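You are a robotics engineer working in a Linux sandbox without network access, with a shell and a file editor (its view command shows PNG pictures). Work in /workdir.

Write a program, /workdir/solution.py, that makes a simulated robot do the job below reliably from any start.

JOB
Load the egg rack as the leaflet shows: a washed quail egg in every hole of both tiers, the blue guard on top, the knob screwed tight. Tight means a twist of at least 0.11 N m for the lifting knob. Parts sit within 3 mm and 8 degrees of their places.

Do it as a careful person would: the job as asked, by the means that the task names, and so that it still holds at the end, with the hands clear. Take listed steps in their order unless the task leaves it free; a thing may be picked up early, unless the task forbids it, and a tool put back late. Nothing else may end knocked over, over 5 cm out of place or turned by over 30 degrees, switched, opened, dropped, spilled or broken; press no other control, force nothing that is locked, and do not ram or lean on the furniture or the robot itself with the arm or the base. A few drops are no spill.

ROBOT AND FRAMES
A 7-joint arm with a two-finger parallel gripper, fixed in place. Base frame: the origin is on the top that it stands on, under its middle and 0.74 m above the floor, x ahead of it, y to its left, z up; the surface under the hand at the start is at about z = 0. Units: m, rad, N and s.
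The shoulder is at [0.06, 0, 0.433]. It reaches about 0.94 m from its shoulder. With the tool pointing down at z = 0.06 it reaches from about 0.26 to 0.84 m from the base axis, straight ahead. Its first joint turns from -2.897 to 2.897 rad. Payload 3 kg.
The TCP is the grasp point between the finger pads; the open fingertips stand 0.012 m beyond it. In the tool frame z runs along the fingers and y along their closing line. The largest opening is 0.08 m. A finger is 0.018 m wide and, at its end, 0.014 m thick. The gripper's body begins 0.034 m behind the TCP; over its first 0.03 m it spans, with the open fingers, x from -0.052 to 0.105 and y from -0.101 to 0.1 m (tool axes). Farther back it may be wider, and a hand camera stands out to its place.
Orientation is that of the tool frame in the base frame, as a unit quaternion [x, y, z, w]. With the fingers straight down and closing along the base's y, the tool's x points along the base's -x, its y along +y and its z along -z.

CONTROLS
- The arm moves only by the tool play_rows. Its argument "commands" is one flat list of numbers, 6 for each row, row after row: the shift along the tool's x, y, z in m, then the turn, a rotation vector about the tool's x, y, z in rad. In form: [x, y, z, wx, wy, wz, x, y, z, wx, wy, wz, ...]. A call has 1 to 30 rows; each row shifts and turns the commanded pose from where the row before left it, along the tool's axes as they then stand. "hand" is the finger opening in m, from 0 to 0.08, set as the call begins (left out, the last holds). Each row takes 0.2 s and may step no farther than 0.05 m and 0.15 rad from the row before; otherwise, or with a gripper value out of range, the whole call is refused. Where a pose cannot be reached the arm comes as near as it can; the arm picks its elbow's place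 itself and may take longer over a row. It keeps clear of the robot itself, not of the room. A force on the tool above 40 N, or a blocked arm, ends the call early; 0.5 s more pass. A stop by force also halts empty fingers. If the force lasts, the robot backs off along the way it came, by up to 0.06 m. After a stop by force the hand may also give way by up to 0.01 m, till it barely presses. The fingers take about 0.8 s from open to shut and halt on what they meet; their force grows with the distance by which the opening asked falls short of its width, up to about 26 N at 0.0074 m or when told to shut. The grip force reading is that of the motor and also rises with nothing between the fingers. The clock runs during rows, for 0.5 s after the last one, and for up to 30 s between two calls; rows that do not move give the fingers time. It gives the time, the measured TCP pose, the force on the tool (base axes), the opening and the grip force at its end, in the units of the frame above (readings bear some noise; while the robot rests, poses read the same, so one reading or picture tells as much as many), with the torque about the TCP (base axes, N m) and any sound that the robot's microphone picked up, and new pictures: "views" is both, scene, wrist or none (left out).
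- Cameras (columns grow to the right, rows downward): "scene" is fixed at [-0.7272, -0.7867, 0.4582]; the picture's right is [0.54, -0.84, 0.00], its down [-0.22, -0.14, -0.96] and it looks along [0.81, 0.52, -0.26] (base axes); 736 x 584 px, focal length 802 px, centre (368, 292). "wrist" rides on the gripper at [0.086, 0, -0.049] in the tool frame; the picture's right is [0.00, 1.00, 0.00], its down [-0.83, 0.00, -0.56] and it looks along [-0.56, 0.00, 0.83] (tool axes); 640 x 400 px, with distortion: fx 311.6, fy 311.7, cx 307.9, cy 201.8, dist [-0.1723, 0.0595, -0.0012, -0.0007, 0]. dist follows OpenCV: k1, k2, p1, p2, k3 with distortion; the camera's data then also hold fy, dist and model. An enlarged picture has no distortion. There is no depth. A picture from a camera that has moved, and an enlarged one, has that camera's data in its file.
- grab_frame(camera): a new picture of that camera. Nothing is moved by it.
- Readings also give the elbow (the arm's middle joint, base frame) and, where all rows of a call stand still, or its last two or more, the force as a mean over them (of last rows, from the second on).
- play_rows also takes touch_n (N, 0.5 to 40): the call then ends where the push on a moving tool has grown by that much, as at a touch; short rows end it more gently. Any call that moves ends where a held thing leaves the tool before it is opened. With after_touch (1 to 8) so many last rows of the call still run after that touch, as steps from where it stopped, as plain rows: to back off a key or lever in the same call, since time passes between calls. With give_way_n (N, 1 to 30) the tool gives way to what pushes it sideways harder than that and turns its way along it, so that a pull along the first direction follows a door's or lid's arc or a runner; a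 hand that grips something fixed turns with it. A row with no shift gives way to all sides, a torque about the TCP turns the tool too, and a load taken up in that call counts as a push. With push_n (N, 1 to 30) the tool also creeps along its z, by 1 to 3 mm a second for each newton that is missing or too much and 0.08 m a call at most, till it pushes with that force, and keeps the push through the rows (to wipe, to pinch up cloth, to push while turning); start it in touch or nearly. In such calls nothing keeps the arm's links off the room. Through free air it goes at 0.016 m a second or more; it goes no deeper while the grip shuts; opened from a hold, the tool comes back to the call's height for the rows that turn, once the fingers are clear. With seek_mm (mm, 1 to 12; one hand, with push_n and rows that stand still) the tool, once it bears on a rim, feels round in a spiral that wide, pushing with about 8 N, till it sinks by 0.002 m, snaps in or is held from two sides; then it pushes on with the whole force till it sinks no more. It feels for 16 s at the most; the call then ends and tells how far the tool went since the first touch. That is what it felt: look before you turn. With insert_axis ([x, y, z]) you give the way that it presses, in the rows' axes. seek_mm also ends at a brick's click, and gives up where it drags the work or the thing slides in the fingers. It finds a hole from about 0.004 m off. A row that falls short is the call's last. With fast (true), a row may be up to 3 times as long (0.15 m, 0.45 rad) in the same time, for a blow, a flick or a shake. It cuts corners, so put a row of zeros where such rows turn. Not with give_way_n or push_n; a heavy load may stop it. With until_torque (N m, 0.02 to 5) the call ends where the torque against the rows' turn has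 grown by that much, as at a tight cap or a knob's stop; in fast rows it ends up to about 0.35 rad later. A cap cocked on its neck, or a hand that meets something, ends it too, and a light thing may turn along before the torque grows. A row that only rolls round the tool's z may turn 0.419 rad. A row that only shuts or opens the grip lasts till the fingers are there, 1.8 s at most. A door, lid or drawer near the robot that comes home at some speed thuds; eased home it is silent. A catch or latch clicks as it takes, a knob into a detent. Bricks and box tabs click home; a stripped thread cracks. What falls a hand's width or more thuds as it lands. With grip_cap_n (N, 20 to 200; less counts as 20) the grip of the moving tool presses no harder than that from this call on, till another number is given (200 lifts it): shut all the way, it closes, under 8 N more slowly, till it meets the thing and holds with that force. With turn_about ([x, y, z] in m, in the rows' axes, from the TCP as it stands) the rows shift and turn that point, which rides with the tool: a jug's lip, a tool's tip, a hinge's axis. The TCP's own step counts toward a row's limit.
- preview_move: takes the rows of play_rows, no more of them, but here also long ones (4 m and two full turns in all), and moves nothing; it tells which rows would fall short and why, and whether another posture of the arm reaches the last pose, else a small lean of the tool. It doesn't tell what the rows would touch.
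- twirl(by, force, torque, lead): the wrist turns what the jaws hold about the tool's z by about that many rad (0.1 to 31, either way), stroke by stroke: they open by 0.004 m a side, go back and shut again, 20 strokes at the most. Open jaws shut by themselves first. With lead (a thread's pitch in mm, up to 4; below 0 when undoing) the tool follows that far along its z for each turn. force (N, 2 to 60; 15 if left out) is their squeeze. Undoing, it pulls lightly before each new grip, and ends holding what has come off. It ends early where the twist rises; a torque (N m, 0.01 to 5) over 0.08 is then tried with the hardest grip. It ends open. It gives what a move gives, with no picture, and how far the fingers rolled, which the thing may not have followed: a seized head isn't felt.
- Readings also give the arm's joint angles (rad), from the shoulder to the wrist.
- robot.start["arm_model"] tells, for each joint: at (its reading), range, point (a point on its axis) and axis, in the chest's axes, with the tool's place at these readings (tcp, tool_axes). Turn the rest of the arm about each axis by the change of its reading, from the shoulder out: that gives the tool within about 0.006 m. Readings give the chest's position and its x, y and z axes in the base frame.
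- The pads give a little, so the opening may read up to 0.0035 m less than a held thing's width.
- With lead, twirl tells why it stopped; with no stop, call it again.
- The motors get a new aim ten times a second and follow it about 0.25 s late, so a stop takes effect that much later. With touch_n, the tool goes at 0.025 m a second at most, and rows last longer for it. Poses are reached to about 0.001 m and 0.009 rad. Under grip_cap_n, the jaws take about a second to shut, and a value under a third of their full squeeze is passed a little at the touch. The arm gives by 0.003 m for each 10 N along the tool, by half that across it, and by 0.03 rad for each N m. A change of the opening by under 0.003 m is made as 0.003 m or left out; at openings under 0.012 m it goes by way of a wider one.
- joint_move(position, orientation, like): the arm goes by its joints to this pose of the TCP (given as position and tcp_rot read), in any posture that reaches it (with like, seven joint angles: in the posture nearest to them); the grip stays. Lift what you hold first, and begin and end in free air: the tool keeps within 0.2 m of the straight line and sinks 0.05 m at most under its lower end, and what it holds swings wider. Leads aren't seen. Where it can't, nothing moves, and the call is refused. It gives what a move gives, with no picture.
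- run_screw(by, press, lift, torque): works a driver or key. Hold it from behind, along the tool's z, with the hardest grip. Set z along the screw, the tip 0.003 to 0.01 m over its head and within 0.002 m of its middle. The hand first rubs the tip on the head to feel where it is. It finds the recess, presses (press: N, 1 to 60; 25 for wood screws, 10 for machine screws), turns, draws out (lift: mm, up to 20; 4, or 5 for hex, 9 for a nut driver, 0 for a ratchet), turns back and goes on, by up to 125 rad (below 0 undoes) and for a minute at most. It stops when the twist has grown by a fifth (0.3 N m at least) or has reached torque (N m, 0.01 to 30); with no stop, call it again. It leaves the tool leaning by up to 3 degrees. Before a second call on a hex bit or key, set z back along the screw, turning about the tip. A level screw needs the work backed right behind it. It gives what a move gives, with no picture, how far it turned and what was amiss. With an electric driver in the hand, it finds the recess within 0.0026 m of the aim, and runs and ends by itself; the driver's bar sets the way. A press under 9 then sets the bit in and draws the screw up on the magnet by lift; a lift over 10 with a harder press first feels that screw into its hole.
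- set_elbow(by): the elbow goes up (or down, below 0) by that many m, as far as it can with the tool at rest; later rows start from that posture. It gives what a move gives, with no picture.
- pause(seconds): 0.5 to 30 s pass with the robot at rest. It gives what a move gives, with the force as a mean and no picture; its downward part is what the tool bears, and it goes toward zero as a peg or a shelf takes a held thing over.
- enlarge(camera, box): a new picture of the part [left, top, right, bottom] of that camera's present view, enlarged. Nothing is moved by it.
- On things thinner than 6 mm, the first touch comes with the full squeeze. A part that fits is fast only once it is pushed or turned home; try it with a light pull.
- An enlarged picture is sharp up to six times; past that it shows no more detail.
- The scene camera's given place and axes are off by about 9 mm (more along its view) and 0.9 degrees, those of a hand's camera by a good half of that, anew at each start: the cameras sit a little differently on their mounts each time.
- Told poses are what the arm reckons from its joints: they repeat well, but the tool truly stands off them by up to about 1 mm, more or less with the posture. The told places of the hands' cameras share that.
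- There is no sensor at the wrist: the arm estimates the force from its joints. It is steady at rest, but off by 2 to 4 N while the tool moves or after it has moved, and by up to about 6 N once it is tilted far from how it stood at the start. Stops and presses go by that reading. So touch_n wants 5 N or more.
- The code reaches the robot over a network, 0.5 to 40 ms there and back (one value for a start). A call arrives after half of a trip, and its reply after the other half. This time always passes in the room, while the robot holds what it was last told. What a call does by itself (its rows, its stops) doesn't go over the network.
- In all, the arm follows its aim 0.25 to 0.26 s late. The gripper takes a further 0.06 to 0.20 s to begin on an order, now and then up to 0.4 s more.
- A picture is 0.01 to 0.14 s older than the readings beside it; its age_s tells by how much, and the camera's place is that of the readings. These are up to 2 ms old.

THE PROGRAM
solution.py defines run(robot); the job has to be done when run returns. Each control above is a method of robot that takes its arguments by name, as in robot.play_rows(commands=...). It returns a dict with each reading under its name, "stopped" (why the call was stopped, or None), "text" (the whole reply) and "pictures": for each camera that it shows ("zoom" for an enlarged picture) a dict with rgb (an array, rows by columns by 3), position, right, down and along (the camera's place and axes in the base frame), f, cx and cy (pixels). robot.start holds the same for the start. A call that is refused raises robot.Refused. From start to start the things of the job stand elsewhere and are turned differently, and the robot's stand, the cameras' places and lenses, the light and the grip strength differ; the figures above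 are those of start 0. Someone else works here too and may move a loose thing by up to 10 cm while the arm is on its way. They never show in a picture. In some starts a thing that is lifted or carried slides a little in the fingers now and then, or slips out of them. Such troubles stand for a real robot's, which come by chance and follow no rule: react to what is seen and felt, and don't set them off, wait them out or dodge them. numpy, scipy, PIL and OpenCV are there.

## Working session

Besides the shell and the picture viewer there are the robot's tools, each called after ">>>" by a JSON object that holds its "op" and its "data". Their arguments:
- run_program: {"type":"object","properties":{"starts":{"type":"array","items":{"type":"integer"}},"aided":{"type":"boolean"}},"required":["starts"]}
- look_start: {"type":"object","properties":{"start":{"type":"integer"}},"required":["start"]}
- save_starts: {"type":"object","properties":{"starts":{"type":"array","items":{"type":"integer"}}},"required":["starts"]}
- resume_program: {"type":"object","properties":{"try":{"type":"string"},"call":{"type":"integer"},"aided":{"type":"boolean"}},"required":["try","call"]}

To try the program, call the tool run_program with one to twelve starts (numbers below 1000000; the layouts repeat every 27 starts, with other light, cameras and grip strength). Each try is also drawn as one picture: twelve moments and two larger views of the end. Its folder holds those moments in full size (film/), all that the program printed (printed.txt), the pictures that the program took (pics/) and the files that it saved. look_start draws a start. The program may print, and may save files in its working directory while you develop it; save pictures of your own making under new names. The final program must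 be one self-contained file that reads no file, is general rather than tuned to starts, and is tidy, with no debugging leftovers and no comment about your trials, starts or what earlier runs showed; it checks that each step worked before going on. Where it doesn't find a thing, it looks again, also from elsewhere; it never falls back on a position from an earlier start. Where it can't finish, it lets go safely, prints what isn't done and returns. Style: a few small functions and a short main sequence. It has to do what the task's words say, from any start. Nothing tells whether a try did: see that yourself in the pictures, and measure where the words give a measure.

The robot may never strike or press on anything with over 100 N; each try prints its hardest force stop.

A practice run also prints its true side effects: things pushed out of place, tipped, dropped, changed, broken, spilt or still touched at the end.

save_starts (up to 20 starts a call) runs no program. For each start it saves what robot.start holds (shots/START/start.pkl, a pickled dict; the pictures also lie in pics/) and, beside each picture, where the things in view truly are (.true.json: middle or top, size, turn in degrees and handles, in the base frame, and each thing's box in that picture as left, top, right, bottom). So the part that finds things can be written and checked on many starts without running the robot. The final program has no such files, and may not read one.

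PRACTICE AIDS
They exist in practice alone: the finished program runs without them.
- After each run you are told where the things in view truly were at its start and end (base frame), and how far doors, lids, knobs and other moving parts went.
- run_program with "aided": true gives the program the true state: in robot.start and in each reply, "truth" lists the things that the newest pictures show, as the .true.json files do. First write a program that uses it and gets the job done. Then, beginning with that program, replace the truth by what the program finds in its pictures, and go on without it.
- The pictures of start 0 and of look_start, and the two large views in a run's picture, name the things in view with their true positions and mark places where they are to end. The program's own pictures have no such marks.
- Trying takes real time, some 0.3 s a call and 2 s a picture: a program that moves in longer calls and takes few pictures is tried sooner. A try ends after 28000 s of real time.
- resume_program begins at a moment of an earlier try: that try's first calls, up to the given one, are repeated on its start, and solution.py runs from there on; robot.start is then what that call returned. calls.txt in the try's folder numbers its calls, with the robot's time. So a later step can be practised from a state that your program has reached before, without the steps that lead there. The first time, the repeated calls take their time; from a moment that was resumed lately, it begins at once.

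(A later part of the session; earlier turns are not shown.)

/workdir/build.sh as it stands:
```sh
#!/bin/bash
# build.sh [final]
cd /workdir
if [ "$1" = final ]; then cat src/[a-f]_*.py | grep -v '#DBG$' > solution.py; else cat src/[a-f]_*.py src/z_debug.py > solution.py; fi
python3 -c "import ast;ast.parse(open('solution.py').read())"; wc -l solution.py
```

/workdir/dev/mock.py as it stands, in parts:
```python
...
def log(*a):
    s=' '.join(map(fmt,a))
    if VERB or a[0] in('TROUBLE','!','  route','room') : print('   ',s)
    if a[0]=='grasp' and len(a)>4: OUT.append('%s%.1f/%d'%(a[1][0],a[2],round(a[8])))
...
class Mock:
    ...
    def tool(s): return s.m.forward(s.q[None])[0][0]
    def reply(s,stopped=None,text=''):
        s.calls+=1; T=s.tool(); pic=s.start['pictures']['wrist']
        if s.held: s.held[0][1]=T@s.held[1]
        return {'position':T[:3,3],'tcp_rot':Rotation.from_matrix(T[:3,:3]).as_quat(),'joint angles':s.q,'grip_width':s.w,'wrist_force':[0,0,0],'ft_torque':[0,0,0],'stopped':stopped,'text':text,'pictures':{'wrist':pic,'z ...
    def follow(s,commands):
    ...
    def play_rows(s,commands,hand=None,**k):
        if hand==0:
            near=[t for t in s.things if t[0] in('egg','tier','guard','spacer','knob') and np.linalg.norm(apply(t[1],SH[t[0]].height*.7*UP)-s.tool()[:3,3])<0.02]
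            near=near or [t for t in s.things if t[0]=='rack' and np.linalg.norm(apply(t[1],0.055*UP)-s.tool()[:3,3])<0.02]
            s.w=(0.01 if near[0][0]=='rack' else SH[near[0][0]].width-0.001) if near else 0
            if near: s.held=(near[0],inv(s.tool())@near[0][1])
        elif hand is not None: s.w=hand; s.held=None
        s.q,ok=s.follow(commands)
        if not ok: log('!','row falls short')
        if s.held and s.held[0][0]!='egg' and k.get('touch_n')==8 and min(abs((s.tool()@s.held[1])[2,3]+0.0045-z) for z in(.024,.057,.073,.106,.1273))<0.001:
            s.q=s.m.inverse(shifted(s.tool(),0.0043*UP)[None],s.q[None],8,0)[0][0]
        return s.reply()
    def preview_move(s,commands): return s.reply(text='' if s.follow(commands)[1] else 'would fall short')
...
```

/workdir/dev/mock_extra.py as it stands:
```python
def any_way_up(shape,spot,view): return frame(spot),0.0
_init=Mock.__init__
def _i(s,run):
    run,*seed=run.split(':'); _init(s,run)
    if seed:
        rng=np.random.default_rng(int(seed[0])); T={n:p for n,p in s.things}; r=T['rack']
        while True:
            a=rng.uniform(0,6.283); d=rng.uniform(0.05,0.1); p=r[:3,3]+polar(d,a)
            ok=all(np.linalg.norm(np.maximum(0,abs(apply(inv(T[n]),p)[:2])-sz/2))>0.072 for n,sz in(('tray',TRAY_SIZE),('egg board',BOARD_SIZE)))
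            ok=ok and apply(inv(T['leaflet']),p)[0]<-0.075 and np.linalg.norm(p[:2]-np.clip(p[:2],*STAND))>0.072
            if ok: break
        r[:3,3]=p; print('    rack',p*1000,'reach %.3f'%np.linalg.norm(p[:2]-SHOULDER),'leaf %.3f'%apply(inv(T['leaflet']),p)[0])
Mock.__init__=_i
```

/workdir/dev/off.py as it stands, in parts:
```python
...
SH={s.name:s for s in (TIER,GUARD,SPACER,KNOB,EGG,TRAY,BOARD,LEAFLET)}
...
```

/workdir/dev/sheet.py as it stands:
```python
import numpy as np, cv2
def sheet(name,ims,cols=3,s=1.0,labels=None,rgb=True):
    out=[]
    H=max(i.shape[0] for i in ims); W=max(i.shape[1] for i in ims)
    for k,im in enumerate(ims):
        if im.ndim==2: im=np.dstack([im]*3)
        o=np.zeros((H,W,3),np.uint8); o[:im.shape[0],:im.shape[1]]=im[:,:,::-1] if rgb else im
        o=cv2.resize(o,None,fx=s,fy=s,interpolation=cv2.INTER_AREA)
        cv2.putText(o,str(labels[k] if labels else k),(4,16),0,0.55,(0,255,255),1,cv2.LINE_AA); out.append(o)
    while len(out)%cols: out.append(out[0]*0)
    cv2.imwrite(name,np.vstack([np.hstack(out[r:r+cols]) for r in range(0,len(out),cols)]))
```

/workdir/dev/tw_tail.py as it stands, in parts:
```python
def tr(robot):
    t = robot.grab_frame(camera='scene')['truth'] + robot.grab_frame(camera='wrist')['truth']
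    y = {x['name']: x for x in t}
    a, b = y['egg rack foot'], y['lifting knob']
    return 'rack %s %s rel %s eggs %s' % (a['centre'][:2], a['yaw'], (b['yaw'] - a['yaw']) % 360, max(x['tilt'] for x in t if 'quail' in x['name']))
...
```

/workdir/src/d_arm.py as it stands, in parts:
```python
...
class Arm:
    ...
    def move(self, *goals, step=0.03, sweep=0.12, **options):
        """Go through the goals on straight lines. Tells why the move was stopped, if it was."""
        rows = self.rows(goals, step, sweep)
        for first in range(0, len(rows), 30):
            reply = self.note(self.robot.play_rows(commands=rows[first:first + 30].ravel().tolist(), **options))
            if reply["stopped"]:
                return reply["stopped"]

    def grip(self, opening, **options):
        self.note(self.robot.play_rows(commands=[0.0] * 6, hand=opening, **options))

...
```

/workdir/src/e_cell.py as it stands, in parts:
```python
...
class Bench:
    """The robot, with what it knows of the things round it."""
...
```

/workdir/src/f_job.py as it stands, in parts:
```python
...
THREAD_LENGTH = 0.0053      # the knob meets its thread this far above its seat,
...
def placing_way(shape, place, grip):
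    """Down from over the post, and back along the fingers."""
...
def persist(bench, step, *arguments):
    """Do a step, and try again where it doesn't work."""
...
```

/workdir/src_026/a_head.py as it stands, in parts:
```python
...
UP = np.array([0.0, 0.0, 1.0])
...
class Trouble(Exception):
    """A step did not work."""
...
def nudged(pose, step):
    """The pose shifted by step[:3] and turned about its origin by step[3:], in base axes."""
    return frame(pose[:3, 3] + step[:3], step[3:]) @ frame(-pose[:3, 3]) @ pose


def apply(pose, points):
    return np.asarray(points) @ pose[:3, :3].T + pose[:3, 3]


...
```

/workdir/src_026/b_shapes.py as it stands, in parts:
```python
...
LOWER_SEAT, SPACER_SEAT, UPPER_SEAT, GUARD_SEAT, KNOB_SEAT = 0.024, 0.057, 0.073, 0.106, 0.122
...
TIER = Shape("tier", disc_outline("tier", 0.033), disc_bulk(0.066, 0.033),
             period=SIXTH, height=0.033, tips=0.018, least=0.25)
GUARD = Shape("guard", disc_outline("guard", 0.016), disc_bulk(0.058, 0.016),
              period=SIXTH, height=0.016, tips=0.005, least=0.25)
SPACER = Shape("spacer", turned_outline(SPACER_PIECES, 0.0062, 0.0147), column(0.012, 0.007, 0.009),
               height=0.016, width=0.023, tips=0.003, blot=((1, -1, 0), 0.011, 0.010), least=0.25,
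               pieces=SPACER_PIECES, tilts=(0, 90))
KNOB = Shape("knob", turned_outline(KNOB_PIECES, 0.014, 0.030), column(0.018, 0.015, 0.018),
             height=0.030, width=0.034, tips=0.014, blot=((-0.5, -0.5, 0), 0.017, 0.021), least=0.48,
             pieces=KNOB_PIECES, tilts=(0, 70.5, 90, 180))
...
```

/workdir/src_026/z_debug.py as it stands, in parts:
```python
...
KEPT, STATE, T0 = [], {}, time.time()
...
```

```bash
cd /workdir && cat > dev/harness2.py <<'EOF'


def truth_line(bench):
    try:
        t = bench.robot.grab_frame(camera='scene')['truth'] + bench.robot.grab_frame(camera='wrist')['truth']
        y = {x['name']: x for x in t}
        a, b = y['egg rack foot'], y['lifting knob']
        return 'rack %s %s knob %s rel %.0f' % (a['centre'][:2], a['yaw'], b['centre'][2], (b['yaw'] - a['yaw']) % 360)
    except Exception as e: return 'no truth ' + repr(e)

real_stroke = stroke
def stroke(bench, start, angle):
    if bench.turned == 0: log('  TRUTH', truth_line(bench))
    twist = real_stroke(bench, start, angle)
    if bench.turned > 36.3: log('  TRUTH', truth_line(bench))
    return twist

real_lower = lower
def lower(bench, place):
    name = bench.held.shape.name + ('2' if place[2, 3] > 0.07 and bench.held.shape is TIER else '')
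    if name in STATE['drops']:
        STATE['drops'].remove(name)
        above = placing_way(bench.held.shape, place, bench.held.pose)[0]
        off = np.r_[STATE['rng'].normal(0, 0.0007, 2), -STATE['rng'].uniform(0, 0.022)]
        bench.arm.move(nudged(above, np.r_[off, 0, 0, STATE['rng'].choice([0, 0, 0.3])]), step=0.01)
        bench.arm.grip(bench.held.shape.width + 0.012)
        log('DROPPED', name, off * 1000)
        print('dropped', name)
        raise Trouble('dropped on purpose')
    real_lower(bench, place)


def real_run(robot):
    bench = Bench(robot)
    STATE['rng'] = np.random.default_rng(int(robot.start['pictures']['wrist']['rgb'].sum()))
    STATE['drops'] = [str(x) for x in STATE['rng'].choice(['tier', 'spacer', 'tier2', 'guard', 'knob'], 2, replace=False)]
    persist(bench, Bench.get_bearings)
    persist(bench, Bench.take_stock)
    persist(bench, make_room)
    for shape, slot, leans in ((TIER, LOWER_SEAT, (45, 0)), (SPACER, SPACER_SEAT, (45, 15, 0)), (TIER, UPPER_SEAT, (45, 0)), (GUARD, GUARD_SEAT, (0,)), (KNOB, KNOB_SEAT + THREAD_LENGTH, (0, 40))):
        persist(bench, put_on, shape, slot * UP, leans)
    persist(bench, screw)
    print('turned', bench.turned, truth_line(bench))
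EOF
python3 - <<'EOF'
s=open('/workdir/dev/mock.py').read()
s=s.replace("np.linalg.norm(apply(t[1],SH[t[0]].height*.7*UP)-s.tool()[:3,3])<0.02]","np.linalg.norm(apply(t[1],SH[t[0]].height*.7*UP)-s.tool()[:3,3])<0.02]")
open('/workdir/dev/mock.py','w').write(s)
EOF
./build.sh && cat dev/off.py | head -30 && V=1 python3 dev/mock.py 021_start29 | tail -32 | cut -c1-200
```

```text
1682 solution.py
import sys,pickle,time,json,glob; sys.path.insert(0,'/workdir/dev')
from sheet import sheet
for f in sorted(glob.glob('/workdir/src/[a-z]_*.py')): exec(compile(open(f).read(),f,'exec'))
np.set_printoptions(precision=2,suppress=True,linewidth=160)
def log(*a): print(' '.join(map(fmt,a)))
def mark(*a): pass
SH={s.name:s for s in (TIER,GUARD,SPACER,KNOB,EGG,TRAY,BOARD,LEAFLET)}
def tool(p,q): return frame(p,Rotation.from_quat(q).as_rotvec())
def overlay(view,things,s=1,mask=False):
    im=cv2.resize(np.clip(view.rgb,0,255).astype(np.uint8),None,fx=s,fy=s,interpolation=cv2.INTER_CUBIC)
    if mask: im[cv2.resize(view.free,None,fx=s,fy=s)==0,1]=160
    for sh,pose in things:
        for u in view.strokes(sh,pose)[1]: cv2.circle(im,tuple((((u+.5)*s-.5)*16).astype(int)),14,(0,255,0) if sh.name in('spacer',) else (255,0,0),-1,cv2.LINE_AA,4)
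    return im
def load(run): return pickle.load(open(sorted(glob.glob(f'/workdir/runs/{run}/kept.pkl'))[-1],'rb'))
def view_of(k,err=None):
    v=View(dict(k['picture'],rgb=cv2.imdecode(k['picture']['rgb'],-1)),k['tool'],k['opening'],k['mount'] if err is None else err)
    v.free=cv2.imdecode(k['free'],-1); return v
def shape_of(k,name): return rack_shape([Thing(SH[n],p) for n,p in k['mounted']]) if name=='rack' else SH[name]
class Fake:
    def __init__(s,start): s.start=start
      stroke 8.00 slack 0 end 0 0 [0.00 0.00 0.00] [0.00 0.00 0.00] [-0.00 -0.00 -3.82] [1.03 0.21 -0.40 2.87 0.77 0.11 1.34]
      stroke 10.00 slack 0 end 0 0 [0.00 0.00 0.00] [0.00 0.00 0.00] [-0.00 -0.00 -3.82] [1.05 0.21 -0.42 2.87 0.79 0.12 1.33]
    TROUBLE the fingers missed the knob
    screw 1.16 [0.43 -0.17 0.00 2.96 0.00 0.35 -0.62] [8.16]
    sight rack (356.0 135.6 0.0 y-0.0 t0.0) match 1.00 moved 0.00
    TROUBLE the fingers missed the knob
    screw 1.16 [0.43 -0.17 0.00 2.96 -0.00 0.35 -0.97] [8.16]
    sight rack (356.0 135.6 0.0 y-0.0 t0.0) match 1.00 moved 0.00
    TROUBLE the fingers missed the knob
    screw 1.17 [0.43 -0.17 -0.00 2.96 -0.00 0.35 -1.84] [8.15]
    sight rack (356.0 135.6 0.0 y-0.0 t0.0) match 1.00 moved 0.00
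    TROUBLE the fingers missed the knob
    screw 1.25 [0.43 -0.17 -0.00 2.96 -0.00 0.35 -1.14] [8.16]
    sight rack (356.0 135.6 0.0 y-0.0 t0.0) match 1.00 moved 0.00
    TROUBLE the fingers missed the knob
    screw 1.25 [0.43 -0.17 0.00 2.96 0.00 0.35 -0.62] [8.16]
    sight rack (356.0 135.6 0.0 y-0.0 t0.0) match 1.00 moved 0.00
    TROUBLE the fingers missed the knob
    screw 1.18 [0.43 -0.17 -0.00 2.96 -0.00 0.35 -1.31] [8.16]
    sight rack (356.0 135.6 0.0 y-0.0 t0.0) match 1.00 moved 0.00
    TROUBLE the fingers missed the knob
    screw 1.24 [0.43 -0.17 -0.00 2.96 -0.00 0.35 -2.19] [8.14]
    sight rack (356.0 135.6 0.0 y-0.0 t0.0) match 1.00 moved 0.00
    TROUBLE the fingers missed the knob
    screw 1.22 [0.43 -0.17 -0.00 2.96 -0.00 0.35 -2.71] [8.12]
    sight rack (356.0 135.6 0.0 y-0.0 t0.0) match 1.00 moved 0.00
    TROUBLE the fingers missed the knob
    screw 1.18 [0.43 -0.17 -0.00 2.96 -0.00 0.35 -2.71] [8.12]
    sight rack (356.0 135.6 0.0 y-0.0 t0.0) match 1.00 moved 0.00
    TROUBLE the fingers missed the knob
Not finished: the fingers missed the knob. Still to go on: 
021_start29 calls 713 32s t0.8/45 e1.4/10 e1.4/20 e1.0/10 e0.9/10 e0.9/10 e1.5/10 s2.1/15 t0.5/45 e1.9/10 e1.9/20 e1.5/20 e1.5/10 e1.3/10 e2.4/20 g1.1/0 k0.8/0
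```

```bash
cd /workdir && python3 - <<'EOF'
s=open('/workdir/dev/mock.py').read()
s=s.replace("'ft_torque':[0,0,0]","'ft_torque':[0,0,getattr(s,'tq',0)]")
s=s.replace("        elif hand is not None: s.w=hand; s.held=None\n","""        elif hand is not None:
            if s.held and s.held[0][0]=='knob' and s.held[0][1][2,3]>0.1: s.held[0][1][2,3]=max(0.122,s.held[0][1][2,3])
            s.w=hand; s.held=None; s.tq=0
        if 'until_torque' in k:
            s.turned=getattr(s,'turned',0)+np.reshape(commands,(-1,6))[:,5].sum(); s.tq=0.3*(s.turned>37.6)
""")
open('/workdir/dev/mock.py','w').write(s)
EOF
python3 dev/mock.py 021_start29 | tail -5 | cut -c1-200; cat dev/harness2.py >> solution.py
```

```text
    room (321.5 129.5 0.0 y0.0 t0.0) [34.47 6.08 0.00] 0.20 [0.72 0.52 -0.05 2.34 -0.27 1.05 -0.14]
The rack is loaded and its knob is tight.
021_start29 calls 729 29s t0.8/45 e1.4/10 e1.4/20 e1.0/10 e0.9/10 e0.9/10 e1.5/10 s2.1/15 t0.5/45 e1.9/10 e1.9/20 e1.5/20 e1.5/10 e1.3/10 e2.4/20 g1.1/0 k0.8/0
```

>>> {"op": "run_program", "data": {"starts": [103,101,57,100,102,104,105,106,107,35,70,98], "aided": true}}

```text
start 103: the program ran to its end; ended at 704 s after 486 calls; force stops 5, the hardest at 44 N; side effects: none; picture: runs/041_start103/film.png
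truly, at the start (base frame, m): egg rack foot middle [0.351, 0.077, 0.067], turned -65.0 degrees; egg tier middle [0.256, -0.115, 0.027], turned -90.0 degrees; washed quail egg middle [0.214, 0.378, 0.03], turned -90.0 degrees; washed quail egg middle [0.214, 0.326, 0.03], turned 0.0 degrees; washed quail egg middle [0.214, 0.274, 0.03], turned 90.0 degrees; washed quail egg middle [0.214, 0.222, 0.03], turned 180.0 degrees; washed quail egg middle [0.266, 0.378, 0.03], turned -90.0 degrees; washed quail egg middle [0.266, 0.326, 0.03], turned 0.0 degrees; egg tier middle [0.256, -0.275, 0.027], turned -90.0 degrees; washed quail egg middle [0.266, 0.274, 0.03], turned 90.0 degrees; washed quail egg middle [0.266, 0.222, 0.03], turned 180.0 degrees; washed quail egg middle [0.318, 0.378, 0.03], turned -90.0 degrees; washed quail egg middle [0.318, 0.326, 0.03], turned 0.0 degrees; washed quail egg middle [0.318, 0.274, 0.03], turned 90.0 degrees; washed quail egg middle [0.318, 0.222, 0.03], turned 180.0 degrees; orange spacer middle [0.357, -0.339, 0.018], turned -9.0 degrees
truly, at the end (base frame, m): egg rack foot middle [0.355, 0.103, 0.067], turned 172.0 degrees; egg tier middle [0.356, 0.103, 0.041], turned -64.0 degrees; washed quail egg middle [0.214, 0.378, 0.03], turned -90.0 degrees; washed quail egg middle [0.214, 0.326, 0.03], turned 0.0 degrees; washed quail egg middle [0.214, 0.274, 0.03], turned 90.0 degrees; washed quail egg middle [0.214, 0.222, 0.03], turned 180.0 degrees; washed quail egg middle [0.266, 0.378, 0.03], turned -90.0 degrees; washed quail egg middle [0.266, 0.326, 0.03], turned 0.0 degrees; egg tier middle [0.356, 0.103, 0.09], turned 112.0 degrees; washed quail egg middle [0.266, 0.274, 0.03], turned 90.0 degrees; washed quail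 egg middle [0.266, 0.222, 0.03], turned 180.0 degrees; washed quail egg middle [0.318, 0.378, 0.03], turned -90.0 degrees; washed quail egg middle [0.318, 0.326, 0.03], turned 0.0 degrees; washed quail egg middle [0.318, 0.274, 0.03], turned 90.0 degrees; washed quail egg middle [0.318, 0.222, 0.03], turned 180.0 degrees; blue egg guard middle [0.356, 0.103, 0.114], turned 172.0 degrees
dropped tier
dropped knob
turned 38.95102419557169 no truth KeyError('lifting knob')
mounted 5 real 604 s, cpu 46 s

start 101: the program ran to its end; ended at 696 s after 470 calls; force stops 1, the hardest at 42 N; side effects: none; picture: runs/041_start101/film.png
truly, at the start (base frame, m): egg rack foot middle [0.312, 0.129, 0.067], turned -99.0 degrees; egg tier middle [0.227, -0.08, 0.027], turned -85.0 degrees; washed quail egg middle [0.214, 0.428, 0.03], turned -90.0 degrees; washed quail egg middle [0.214, 0.376, 0.03], turned 0.0 degrees; washed quail egg middle [0.214, 0.324, 0.03], turned 90.0 degrees; washed quail egg middle [0.214, 0.272, 0.03], turned 180.0 degrees; washed quail egg middle [0.266, 0.428, 0.03], turned -90.0 degrees; washed quail egg middle [0.266, 0.376, 0.03], turned 0.0 degrees; egg tier middle [0.241, -0.239, 0.027], turned -85.0 degrees; washed quail egg middle [0.266, 0.324, 0.03], turned 90.0 degrees; washed quail egg middle [0.266, 0.272, 0.03], turned 180.0 degrees; washed quail egg middle [0.318, 0.428, 0.03], turned -90.0 degrees; washed quail egg middle [0.318, 0.376, 0.03], turned 0.0 degrees; washed quail egg middle [0.318, 0.324, 0.03], turned 90.0 degrees; washed quail egg middle [0.318, 0.272, 0.03], turned 180.0 degrees; orange spacer middle [0.393, -0.169, 0.018], turned -86.0 degrees
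truly, at the end (base frame, m): egg rack foot middle [0.341, 0.147, 0.067], turned -69.0 degrees; egg tier middle [0.341, 0.147, 0.09], turned -12.0 degrees; washed quail egg middle [0.214, 0.428, 0.03], turned -90.0 degrees; washed quail egg middle [0.214, 0.376, 0.03], turned 0.0 degrees; washed quail egg middle [0.214, 0.324, 0.03], turned 90.0 degrees; washed quail egg middle [0.214, 0.272, 0.03], turned 180.0 degrees; washed quail egg middle [0.266, 0.428, 0.03], turned -90.0 degrees; washed quail egg middle [0.266, 0.376, 0.03], turned 0.0 degrees; egg tier middle [0.341, 0.147, 0.041], turned 50.0 degrees; washed quail egg middle [0.266, 0.324, 0.03], turned 90.0 degrees; washed quail egg middle [0.266, 0.272, 0.03], turned 180.0 degrees; washed quail egg middle [0.318, 0.428, 0.03], turned -90.0 degrees; washed quail egg middle [0.318, 0.376, 0.03], turned 0.0 degrees; washed quail egg middle [0.318, 0.324, 0.03], turned 90.0 degrees; washed quail egg middle [0.318, 0.272, 0.03], turned 180.0 degrees; blue egg guard middle [0.341, 0.147, 0.114], turned -8.0 degrees
dropped tier
dropped guard
turned 39.18567661015002 no truth KeyError('lifting knob')
mounted 5 real 585 s, cpu 45 s

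start 57: the program ran to its end; ended at 684 s after 472 calls; force stops 0; side effects: none; picture: runs/041_start57/film.png
truly, at the start (base frame, m): egg rack foot middle [0.463, 0.278, 0.067], turned -88.0 degrees; egg tier middle [0.641, 0.237, 0.027], turned 2.0 degrees; washed quail egg middle [0.165, 0.215, 0.03], turned 0.0 degrees; washed quail egg middle [0.217, 0.215, 0.03], turned 90.0 degrees; washed quail egg middle [0.268, 0.216, 0.03], turned -180.0 degrees; washed quail egg middle [0.321, 0.216, 0.03], turned -90.0 degrees; washed quail egg middle [0.165, 0.267, 0.03], turned 0.0 degrees; washed quail egg middle [0.216, 0.267, 0.03], turned 90.0 degrees; egg tier middle [0.801, 0.243, 0.027], turned 2.0 degrees; washed quail egg middle [0.268, 0.268, 0.03], turned 180.0 degrees; washed quail egg middle [0.32, 0.268, 0.03], turned -90.0 degrees; washed quail egg middle [0.164, 0.319, 0.03], turned 0.0 degrees; washed quail egg middle [0.216, 0.319, 0.03], turned 90.0 degrees; washed quail egg middle [0.268, 0.32, 0.03], turned 180.0 degrees; washed quail egg middle [0.32, 0.32, 0.03], turned -90.0 degrees; orange spacer middle [0.733, 0.377, 0.018], turned 102.0 degrees
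truly, at the end (base frame, m): egg rack foot middle [0.451, 0.271, 0.067], turned 8.0 degrees; egg tier middle [0.451, 0.271, 0.041], turned -173.0 degrees; washed quail egg middle [0.165, 0.215, 0.03], turned 0.0 degrees; washed quail egg middle [0.217, 0.215, 0.03], turned 90.0 degrees; washed quail egg middle [0.268, 0.216, 0.03], turned -180.0 degrees; washed quail egg middle [0.321, 0.216, 0.03], turned -90.0 degrees; washed quail egg middle [0.165, 0.267, 0.03], turned 0.0 degrees; washed quail egg middle [0.216, 0.267, 0.03], turned 90.0 degrees; egg tier middle [0.451, 0.271, 0.09], turned -173.0 degrees; washed quail egg middle [0.268, 0.268, 0.03], turned 180.0 degrees; washed quail egg middle [0.32, 0.268, 0.03], turned -90.0 degrees; washed quail egg middle [0.164, 0.319, 0.03], turned 0.0 degrees; washed quail egg middle [0.216, 0.319, 0.03], turned 90.0 degrees; washed quail egg middle [0.268, 0.32, 0.03], turned 180.0 degrees; washed quail egg middle [0.32, 0.32, 0.03], turned -90.0 degrees; blue egg guard middle [0.451, 0.271, 0.114], turned 126.0 degrees
dropped spacer
dropped tier2
turned 38.70128407193168 no truth KeyError('lifting knob')
mounted 5 real 621 s, cpu 50 s

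start 100: the program ran to its end; ended at 635 s after 424 calls; force stops 1, the hardest at 41 N; side effects: none; picture: runs/041_start100/film.png
truly, at the start (base frame, m): egg rack foot middle [0.332, 0.316, 0.067], turned -79.0 degrees; egg tier middle [0.254, 0.141, 0.027], turned -91.0 degrees; washed quail egg middle [0.214, 0.628, 0.03], turned -90.0 degrees; washed quail egg middle [0.214, 0.576, 0.03], turned 0.0 degrees; washed quail egg middle [0.214, 0.524, 0.03], turned 90.0 degrees; washed quail egg middle [0.214, 0.472, 0.03], turned 180.0 degrees; washed quail egg middle [0.266, 0.628, 0.03], turned -90.0 degrees; washed quail egg middle [0.266, 0.576, 0.03], turned 0.0 degrees; egg tier middle [0.251, -0.019, 0.027], turned -91.0 degrees; washed quail egg middle [0.266, 0.524, 0.03], turned 90.0 degrees; washed quail egg middle [0.266, 0.472, 0.03], turned 180.0 degrees; washed quail egg middle [0.318, 0.628, 0.03], turned -90.0 degrees; washed quail egg middle [0.318, 0.576, 0.03], turned 0.0 degrees; washed quail egg middle [0.318, 0.524, 0.03], turned 90.0 degrees; washed quail egg middle [0.318, 0.472, 0.03], turned 180.0 degrees; orange spacer middle [0.354, -0.002, 0.018], turned 103.0 degrees
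truly, at the end (base frame, m): egg rack foot middle [0.338, 0.323, 0.067], turned 104.0 degrees; egg tier middle [0.338, 0.322, 0.09], turned 164.0 degrees; washed quail egg middle [0.214, 0.628, 0.03], turned -90.0 degrees; washed quail egg middle [0.214, 0.576, 0.03], turned 0.0 degrees; washed quail egg middle [0.214, 0.524, 0.03], turned 90.0 degrees; washed quail egg middle [0.214, 0.472, 0.03], turned 180.0 degrees; washed quail egg middle [0.266, 0.628, 0.03], turned -90.0 degrees; washed quail egg middle [0.266, 0.576, 0.03], turned 0.0 degrees; egg tier middle [0.338, 0.323, 0.041], turned 102.0 degrees; washed quail egg middle [0.266, 0.524, 0.03], turned 90.0 degrees; washed quail egg middle [0.266, 0.472, 0.03], turned 180.0 degrees; washed quail egg middle [0.318, 0.628, 0.03], turned -90.0 degrees; washed quail egg middle [0.318, 0.576, 0.03], turned 0.0 degrees; washed quail egg middle [0.318, 0.524, 0.03], turned 90.0 degrees; washed quail egg middle [0.318, 0.472, 0.03], turned 180.0 degrees; blue egg guard middle [0.338, 0.322, 0.114], turned 104.0 degrees
dropped tier
dropped knob
turned 39.17549876473515 no truth KeyError('lifting knob')
mounted 5 real 550 s, cpu 42 s

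start 102: the program ran to its end; ended at 651 s after 461 calls; force stops 0; side effects: none; picture: runs/041_start102/film.png
truly, at the start (base frame, m): egg rack foot middle [0.327, 0.331, 0.067], turned 162.0 degrees; egg tier middle [0.256, 0.127, 0.027], turned -90.0 degrees; washed quail egg middle [0.214, 0.642, 0.03], turned -91.0 degrees; washed quail egg middle [0.213, 0.59, 0.03], turned -1.0 degrees; washed quail egg middle [0.212, 0.538, 0.03], turned 89.0 degrees; washed quail egg middle [0.211, 0.486, 0.03], turned 179.0 degrees; washed quail egg middle [0.266, 0.641, 0.03], turned -91.0 degrees; washed quail egg middle [0.265, 0.589, 0.03], turned -1.0 degrees; egg tier middle [0.256, -0.033, 0.027], turned -90.0 degrees; washed quail egg middle [0.264, 0.537, 0.03], turned 89.0 degrees; washed quail egg middle [0.263, 0.485, 0.03], turned 179.0 degrees; washed quail egg middle [0.318, 0.64, 0.03], turned -91.0 degrees; washed quail egg middle [0.317, 0.588, 0.03], turned -1.0 degrees; washed quail egg middle [0.316, 0.536, 0.03], turned 89.0 degrees; washed quail egg middle [0.315, 0.484, 0.03], turned 179.0 degrees; orange spacer middle [0.413, -0.012, 0.018], turned 109.0 degrees
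truly, at the end (base frame, m): egg rack foot middle [0.332, 0.326, 0.067], turned -38.0 degrees; egg tier middle [0.332, 0.326, 0.041], turned 83.0 degrees; washed quail egg middle [0.214, 0.642, 0.03], turned -91.0 degrees; washed quail egg middle [0.213, 0.59, 0.03], turned -1.0 degrees; washed quail egg middle [0.212, 0.538, 0.03], turned 89.0 degrees; washed quail egg middle [0.211, 0.486, 0.03], turned 179.0 degrees; washed quail egg middle [0.266, 0.641, 0.03], turned -91.0 degrees; washed quail egg middle [0.265, 0.589, 0.03], turned -1.0 degrees; egg tier middle [0.332, 0.326, 0.09], turned 142.0 degrees; washed quail egg middle [0.264, 0.537, 0.03], turned 89.0 degrees; washed quail egg middle [0.263, 0.485, 0.03], turned 179.0 degrees; washed quail egg middle [0.318, 0.64, 0.03], turned -91.0 degrees; washed quail egg middle [0.317, 0.588, 0.03], turned -1.0 degrees; washed quail egg middle [0.316, 0.536, 0.03], turned 89.0 degrees; washed quail egg middle [0.315, 0.484, 0.03], turned 179.0 degrees; blue egg guard middle [0.332, 0.326, 0.114], turned 82.0 degrees
dropped tier
dropped tier2
turned 36.84467356960619 no truth KeyError('lifting knob')
mounted 5 real 555 s, cpu 46 s

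start 104: the program ran to its end; ended at 693 s after 495 calls; force stops 0; side effects: none; picture: runs/041_start104/film.png
truly, at the start (base frame, m): egg rack foot middle [0.457, -0.075, 0.067], turned 24.0 degrees; egg tier middle [0.568, -0.251, 0.027], turned -47.0 degrees; washed quail egg middle [0.202, 0.1, 0.03], turned -45.0 degrees; washed quail egg middle [0.239, 0.064, 0.03], turned 45.0 degrees; washed quail egg middle [0.276, 0.027, 0.03], turned 135.0 degrees; washed quail egg middle [0.312, -0.01, 0.03], turned -135.0 degrees; washed quail egg middle [0.239, 0.137, 0.03], turned -45.0 degrees; washed quail egg middle [0.276, 0.101, 0.03], turned 45.0 degrees; egg tier middle [0.677, -0.369, 0.027], turned -47.0 degrees; washed quail egg middle [0.312, 0.064, 0.03], turned 135.0 degrees; washed quail egg middle [0.349, 0.027, 0.03], turned -135.0 degrees; washed quail egg middle [0.276, 0.174, 0.03], turned -45.0 degrees; washed quail egg middle [0.313, 0.137, 0.03], turned 45.0 degrees; washed quail egg middle [0.349, 0.1, 0.03], turned 135.0 degrees; washed quail egg middle [0.386, 0.064, 0.03], turned -135.0 degrees; orange spacer middle [0.764, -0.22, 0.018], turned 69.0 degrees
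truly, at the end (base frame, m): egg rack foot middle [0.443, -0.073, 0.067], turned -133.0 degrees; egg tier middle [0.443, -0.074, 0.041], turned -139.0 degrees; washed quail egg middle [0.202, 0.1, 0.03], turned -45.0 degrees; washed quail egg middle [0.239, 0.064, 0.03], turned 45.0 degrees; washed quail egg middle [0.276, 0.027, 0.03], turned 135.0 degrees; washed quail egg middle [0.312, -0.01, 0.03], turned -135.0 degrees; washed quail egg middle [0.239, 0.137, 0.03], turned -45.0 degrees; washed quail egg middle [0.276, 0.101, 0.03], turned 45.0 degrees; egg tier middle [0.443, -0.074, 0.09], turned 108.0 degrees; washed quail egg middle [0.312, 0.064, 0.03], turned 135.0 degrees; washed quail egg middle [0.349, 0.027, 0.03], turned -135.0 degrees; washed quail egg middle [0.276, 0.174, 0.03], turned -45.0 degrees; washed quail egg middle [0.313, 0.137, 0.03], turned 45.0 degrees; washed quail egg middle [0.349, 0.1, 0.03], turned 135.0 degrees; washed quail egg middle [0.386, 0.064, 0.03], turned -135.0 degrees; blue egg guard middle [0.443, -0.074, 0.114], turned -73.0 degrees
dropped tier
dropped tier2
turned 38.70307839904094 no truth KeyError('lifting knob')
mounted 5 real 589 s, cpu 51 s

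start 105: the program ran to its end; ended at 570 s after 432 calls; force stops 0; side effects: er knob is still touched; picture: runs/041_start105/film.png
truly, at the start (base frame, m): egg rack foot middle [0.302, 0.218, 0.067], turned 96.0 degrees; egg tier middle [0.246, 0.03, 0.027], turned -87.0 degrees; washed quail egg middle [0.214, 0.528, 0.03], turned -90.0 degrees; washed quail egg middle [0.214, 0.476, 0.03], turned 0.0 degrees; washed quail egg middle [0.214, 0.424, 0.03], turned 90.0 degrees; washed quail egg middle [0.214, 0.372, 0.03], turned 180.0 degrees; washed quail egg middle [0.266, 0.528, 0.03], turned -90.0 degrees; washed quail egg middle [0.266, 0.476, 0.03], turned 0.0 degrees; egg tier middle [0.255, -0.13, 0.027], turned -87.0 degrees; washed quail egg middle [0.266, 0.424, 0.03], turned 90.0 degrees; washed quail egg middle [0.266, 0.372, 0.03], turned 180.0 degrees; washed quail egg middle [0.318, 0.528, 0.03], turned -90.0 degrees; washed quail egg middle [0.318, 0.476, 0.03], turned 0.0 degrees; washed quail egg middle [0.318, 0.424, 0.03], turned 90.0 degrees; washed quail egg middle [0.318, 0.372, 0.03], turned 180.0 degrees; orange spacer middle [0.37, -0.149, 0.018], turned 180.0 degrees
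truly, at the end (base frame, m): egg rack foot middle [0.302, 0.218, 0.067], turned 96.0 degrees; egg tier middle [0.302, 0.219, 0.09], turned -79.0 degrees; washed quail egg middle [0.214, 0.528, 0.03], turned -90.0 degrees; washed quail egg middle [0.214, 0.476, 0.03], turned 0.0 degrees; washed quail egg middle [0.214, 0.424, 0.03], turned 90.0 degrees; washed quail egg middle [0.214, 0.372, 0.03], turned 180.0 degrees; washed quail egg middle [0.266, 0.528, 0.03], turned -90.0 degrees; washed quail egg middle [0.266, 0.476, 0.03], turned 0.0 degrees; egg tier middle [0.301, 0.219, 0.041], turned -24.0 degrees; washed quail egg middle [0.266, 0.424, 0.03], turned 90.0 degrees; washed quail egg middle [0.266, 0.372, 0.03], turned 180.0 degrees; washed quail egg middle [0.318, 0.528, 0.03], turned -90.0 degrees; washed quail egg middle [0.318, 0.476, 0.03], turned 0.0 degrees; washed quail egg middle [0.318, 0.424, 0.03], turned 90.0 degrees; washed quail egg middle [0.318, 0.372, 0.03], turned 180.0 degrees; blue egg guard middle [0.381, 0.037, 0.018], turned -87.0 degrees
dropped tier2
 File "solution.py", line 1597, in persist
    raise Trouble(reason)
<run_path>.Trouble: can't make out the rack's post

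mounted 4 real 482 s, cpu 54 s

start 106: the program ran to its end; ended at 671 s after 442 calls; force stops 1, the hardest at 40 N; side effects: none; picture: runs/041_start106/film.png
truly, at the start (base frame, m): egg rack foot middle [0.36, 0.131, 0.067], turned 104.0 degrees; egg tier middle [0.231, -0.066, 0.027], turned -90.0 degrees; washed quail egg middle [0.218, 0.428, 0.03], turned -92.0 degrees; washed quail egg middle [0.217, 0.377, 0.03], turned -2.0 degrees; washed quail egg middle [0.215, 0.325, 0.03], turned 88.0 degrees; washed quail egg middle [0.214, 0.273, 0.03], turned 178.0 degrees; washed quail egg middle [0.27, 0.427, 0.03], turned -92.0 degrees; washed quail egg middle [0.269, 0.375, 0.03], turned -2.0 degrees; egg tier middle [0.231, -0.226, 0.027], turned -90.0 degrees; washed quail egg middle [0.267, 0.323, 0.03], turned 88.0 degrees; washed quail egg middle [0.266, 0.271, 0.03], turned 178.0 degrees; washed quail egg middle [0.322, 0.426, 0.03], turned -92.0 degrees; washed quail egg middle [0.321, 0.374, 0.03], turned -2.0 degrees; washed quail egg middle [0.319, 0.322, 0.03], turned 88.0 degrees; washed quail egg middle [0.318, 0.27, 0.03], turned 178.0 degrees; orange spacer middle [0.351, -0.289, 0.018], turned 140.0 degrees
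truly, at the end (base frame, m): egg rack foot middle [0.344, 0.156, 0.067], turned -152.0 degrees; egg tier middle [0.345, 0.156, 0.09], turned 145.0 degrees; washed quail egg middle [0.218, 0.428, 0.03], turned -92.0 degrees; washed quail egg middle [0.217, 0.377, 0.03], turned -2.0 degrees; washed quail egg middle [0.215, 0.325, 0.03], turned 88.0 degrees; washed quail egg middle [0.214, 0.273, 0.03], turned 178.0 degrees; washed quail egg middle [0.27, 0.427, 0.03], turned -92.0 degrees; washed quail egg middle [0.269, 0.375, 0.03], turned -2.0 degrees; egg tier middle [0.345, 0.156, 0.041], turned 145.0 degrees; washed quail egg middle [0.267, 0.323, 0.03], turned 88.0 degrees; washed quail egg middle [0.266, 0.271, 0.03], turned 178.0 degrees; washed quail egg middle [0.322, 0.426, 0.03], turned -92.0 degrees; washed quail egg middle [0.321, 0.374, 0.03], turned -2.0 degrees; washed quail egg middle [0.319, 0.322, 0.03], turned 88.0 degrees; washed quail egg middle [0.318, 0.27, 0.03], turned 178.0 degrees; blue egg guard middle [0.345, 0.156, 0.114], turned 85.0 degrees
dropped spacer
dropped knob
turned 38.75404507518258 no truth KeyError('lifting knob')
mounted 5 real 599 s, cpu 42 s

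start 107: the program ran to its end; ended at 674 s after 454 calls; force stops 1, the hardest at 40 N; side effects: none; picture: runs/041_start107/film.png
truly, at the start (base frame, m): egg rack foot middle [0.389, 0.128, 0.067], turned -77.0 degrees; egg tier middle [0.253, -0.057, 0.027], turned -88.0 degrees; washed quail egg middle [0.215, 0.429, 0.03], turned -92.0 degrees; washed quail egg middle [0.214, 0.377, 0.03], turned -2.0 degrees; washed quail egg middle [0.213, 0.325, 0.03], turned 89.0 degrees; washed quail egg middle [0.212, 0.273, 0.03], turned 178.0 degrees; washed quail egg middle [0.267, 0.428, 0.03], turned -92.0 degrees; washed quail egg middle [0.266, 0.376, 0.03], turned -2.0 degrees; egg tier middle [0.257, -0.217, 0.027], turned -88.0 degrees; washed quail egg middle [0.265, 0.324, 0.03], turned 88.0 degrees; washed quail egg middle [0.264, 0.272, 0.03], turned 179.0 degrees; washed quail egg middle [0.319, 0.427, 0.03], turned -92.0 degrees; washed quail egg middle [0.318, 0.375, 0.03], turned -2.0 degrees; washed quail egg middle [0.317, 0.323, 0.03], turned 88.0 degrees; washed quail egg middle [0.316, 0.271, 0.03], turned 179.0 degrees; orange spacer middle [0.378, -0.162, 0.018], turned 1.0 degrees
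truly, at the end (base frame, m): egg rack foot middle [0.39, 0.129, 0.067], turned 6.0 degrees; egg tier middle [0.39, 0.129, 0.09], turned 123.0 degrees; washed quail egg middle [0.215, 0.429, 0.03], turned -92.0 degrees; washed quail egg middle [0.214, 0.377, 0.03], turned -2.0 degrees; washed quail egg middle [0.213, 0.325, 0.03], turned 89.0 degrees; washed quail egg middle [0.212, 0.273, 0.03], turned 178.0 degrees; washed quail egg middle [0.267, 0.428, 0.03], turned -92.0 degrees; washed quail egg middle [0.266, 0.376, 0.03], turned -2.0 degrees; egg tier middle [0.39, 0.129, 0.041], turned 123.0 degrees; washed quail egg middle [0.265, 0.324, 0.03], turned 88.0 degrees; washed quail egg middle [0.264, 0.272, 0.03], turned 179.0 degrees; washed quail egg middle [0.319, 0.427, 0.03], turned -92.0 degrees; washed quail egg middle [0.318, 0.375, 0.03], turned -2.0 degrees; washed quail egg middle [0.317, 0.323, 0.03], turned 88.0 degrees; washed quail egg middle [0.316, 0.271, 0.03], turned 179.0 degrees; blue egg guard middle [0.39, 0.129, 0.114], turned -57.0 degrees
dropped guard
dropped knob
turned 39.199559014314815 no truth KeyError('lifting knob')
mounted 5 real 604 s, cpu 42 s

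start 35: the program ran to its end; ended at 715 s after 490 calls; force stops 0; side effects: none; picture: runs/041_start35/film.png
truly, at the start (base frame, m): egg rack foot middle [0.327, -0.157, 0.067], turned 135.0 degrees; egg tier middle [0.131, -0.214, 0.027], turned -141.0 degrees; washed quail egg middle [0.458, 0.152, 0.03], turned -136.0 degrees; washed quail egg middle [0.421, 0.116, 0.03], turned -46.0 degrees; washed quail egg middle [0.383, 0.08, 0.03], turned 44.0 degrees; washed quail egg middle [0.345, 0.044, 0.03], turned 134.0 degrees; washed quail egg middle [0.494, 0.115, 0.03], turned -136.0 degrees; washed quail egg middle [0.457, 0.079, 0.03], turned -46.0 degrees; egg tier middle [0.007, -0.315, 0.027], turned -141.0 degrees; washed quail egg middle [0.419, 0.043, 0.03], turned 44.0 degrees; washed quail egg middle [0.382, 0.007, 0.03], turned 134.0 degrees; washed quail egg middle [0.53, 0.078, 0.03], turned -136.0 degrees; washed quail egg middle [0.493, 0.041, 0.03], turned -46.0 degrees; washed quail egg middle [0.455, 0.006, 0.03], turned 44.0 degrees; washed quail egg middle [0.418, -0.031, 0.03], turned 134.0 degrees; orange spacer middle [0.116, -0.414, 0.018], turned 19.0 degrees
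truly, at the end (base frame, m): egg rack foot middle [0.322, -0.151, 0.067], turned 28.0 degrees; egg tier middle [0.322, -0.151, 0.09], turned -152.0 degrees; washed quail egg middle [0.458, 0.152, 0.03], turned -136.0 degrees; washed quail egg middle [0.421, 0.116, 0.03], turned -46.0 degrees; washed quail egg middle [0.383, 0.08, 0.03], turned 44.0 degrees; washed quail egg middle [0.345, 0.044, 0.03], turned 134.0 degrees; washed quail egg middle [0.494, 0.115, 0.03], turned -136.0 degrees; washed quail egg middle [0.457, 0.079, 0.03], turned -46.0 degrees; egg tier middle [0.322, -0.151, 0.041], turned -150.0 degrees; washed quail egg middle [0.419, 0.043, 0.03], turned 44.0 degrees; washed quail egg middle [0.382, 0.007, 0.03], turned 134.0 degrees; washed quail egg middle [0.53, 0.078, 0.03], turned -136.0 degrees; washed quail egg middle [0.493, 0.041, 0.03], turned -46.0 degrees; washed quail egg middle [0.455, 0.006, 0.03], turned 44.0 degrees; washed quail egg middle [0.418, -0.031, 0.03], turned 134.0 degrees; blue egg guard middle [0.322, -0.151, 0.114], turned 148.0 degrees
dropped tier
dropped tier2
turned 39.17904231909935 no truth KeyError('lifting knob')
mounted 5 real 605 s, cpu 49 s

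start 70: the program ran to its end; ended at 669 s after 451 calls; force stops 0; side effects: none; picture: runs/041_start70/film.png
truly, at the start (base frame, m): egg rack foot middle [0.299, -0.135, 0.067], turned -64.0 degrees; egg tier middle [0.11, -0.22, 0.027], turned -130.0 degrees; washed quail egg middle [0.466, 0.162, 0.03], turned -136.0 degrees; washed quail egg middle [0.429, 0.126, 0.03], turned -46.0 degrees; washed quail egg middle [0.392, 0.089, 0.03], turned 44.0 degrees; washed quail egg middle [0.354, 0.053, 0.03], turned 134.0 degrees; washed quail egg middle [0.502, 0.125, 0.03], turned -136.0 degrees; washed quail egg middle [0.465, 0.088, 0.03], turned -46.0 degrees; egg tier middle [0.006, -0.342, 0.027], turned -130.0 degrees; washed quail egg middle [0.428, 0.052, 0.03], turned 44.0 degrees; washed quail egg middle [0.391, 0.016, 0.03], turned 134.0 degrees; washed quail egg middle [0.539, 0.087, 0.03], turned -136.0 degrees; washed quail egg middle [0.501, 0.051, 0.03], turned -46.0 degrees; washed quail egg middle [0.464, 0.015, 0.03], turned 44.0 degrees; washed quail egg middle [0.427, -0.021, 0.03], turned 134.0 degrees; orange spacer middle [0.099, -0.398, 0.018], turned -3.0 degrees
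truly, at the end (base frame, m): egg rack foot middle [0.328, -0.155, 0.067], turned -73.0 degrees; egg tier middle [0.328, -0.155, 0.09], turned -133.0 degrees; washed quail egg middle [0.466, 0.162, 0.03], turned -136.0 degrees; washed quail egg middle [0.429, 0.126, 0.03], turned -46.0 degrees; washed quail egg middle [0.392, 0.089, 0.03], turned 44.0 degrees; washed quail egg middle [0.354, 0.053, 0.03], turned 134.0 degrees; washed quail egg middle [0.502, 0.125, 0.03], turned -136.0 degrees; washed quail egg middle [0.465, 0.088, 0.03], turned -46.0 degrees; egg tier middle [0.328, -0.155, 0.041], turned -75.0 degrees; washed quail egg middle [0.428, 0.052, 0.03], turned 44.0 degrees; washed quail egg middle [0.391, 0.016, 0.03], turned 134.0 degrees; washed quail egg middle [0.539, 0.087, 0.03], turned -136.0 degrees; washed quail egg middle [0.501, 0.051, 0.03], turned -46.0 degrees; washed quail egg middle [0.464, 0.015, 0.03], turned 44.0 degrees; washed quail egg middle [0.427, -0.021, 0.03], turned 134.0 degrees; blue egg guard middle [0.328, -0.155, 0.114], turned -133.0 degrees
dropped spacer
dropped knob
turned 38.70089269793119 no truth KeyError('lifting knob')
mounted 5 real 583 s, cpu 43 s

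start 98: the program ran to its end; ended at 683 s after 472 calls; force stops 0; side effects: none; picture: runs/041_start98/film.png
truly, at the start (base frame, m): egg rack foot middle [0.371, 0.075, 0.067], turned -72.0 degrees; egg tier middle [0.244, -0.125, 0.027], turned -92.0 degrees; washed quail egg middle [0.214, 0.378, 0.03], turned -90.0 degrees; washed quail egg middle [0.214, 0.326, 0.03], turned 0.0 degrees; washed quail egg middle [0.214, 0.274, 0.03], turned 90.0 degrees; washed quail egg middle [0.214, 0.222, 0.03], turned 180.0 degrees; washed quail egg middle [0.266, 0.378, 0.03], turned -90.0 degrees; washed quail egg middle [0.266, 0.326, 0.03], turned 0.0 degrees; egg tier middle [0.239, -0.285, 0.027], turned -92.0 degrees; washed quail egg middle [0.266, 0.274, 0.03], turned 90.0 degrees; washed quail egg middle [0.266, 0.222, 0.03], turned 180.0 degrees; washed quail egg middle [0.318, 0.378, 0.03], turned -90.0 degrees; washed quail egg middle [0.318, 0.326, 0.03], turned 0.0 degrees; washed quail egg middle [0.318, 0.274, 0.03], turned 90.0 degrees; washed quail egg middle [0.318, 0.222, 0.03], turned 180.0 degrees; orange spacer middle [0.38, -0.251, 0.018], turned -92.0 degrees
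truly, at the end (base frame, m): egg rack foot middle [0.363, 0.081, 0.067], turned 124.0 degrees; egg tier middle [0.363, 0.081, 0.09], turned -116.0 degrees; washed quail egg middle [0.214, 0.378, 0.03], turned -90.0 degrees; washed quail egg middle [0.214, 0.326, 0.03], turned 0.0 degrees; washed quail egg middle [0.214, 0.274, 0.03], turned 90.0 degrees; washed quail egg middle [0.214, 0.222, 0.03], turned 180.0 degrees; washed quail egg middle [0.266, 0.378, 0.03], turned -90.0 degrees; washed quail egg middle [0.266, 0.326, 0.03], turned 0.0 degrees; egg tier middle [0.363, 0.081, 0.041], turned 63.0 degrees; washed quail egg middle [0.266, 0.274, 0.03], turned 90.0 degrees; washed quail egg middle [0.266, 0.222, 0.03], turned 180.0 degrees; washed quail egg middle [0.318, 0.378, 0.03], turned -90.0 degrees; washed quail egg middle [0.318, 0.326, 0.03], turned 0.0 degrees; washed quail egg middle [0.318, 0.274, 0.03], turned 90.0 degrees; washed quail egg middle [0.318, 0.222, 0.03], turned 180.0 degrees; blue egg guard middle [0.363, 0.081, 0.114], turned -176.0 degrees
dropped tier
dropped spacer
turned 39.1847277907859 no truth KeyError('lifting knob')
mounted 5 real 594 s, cpu 47 s
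```

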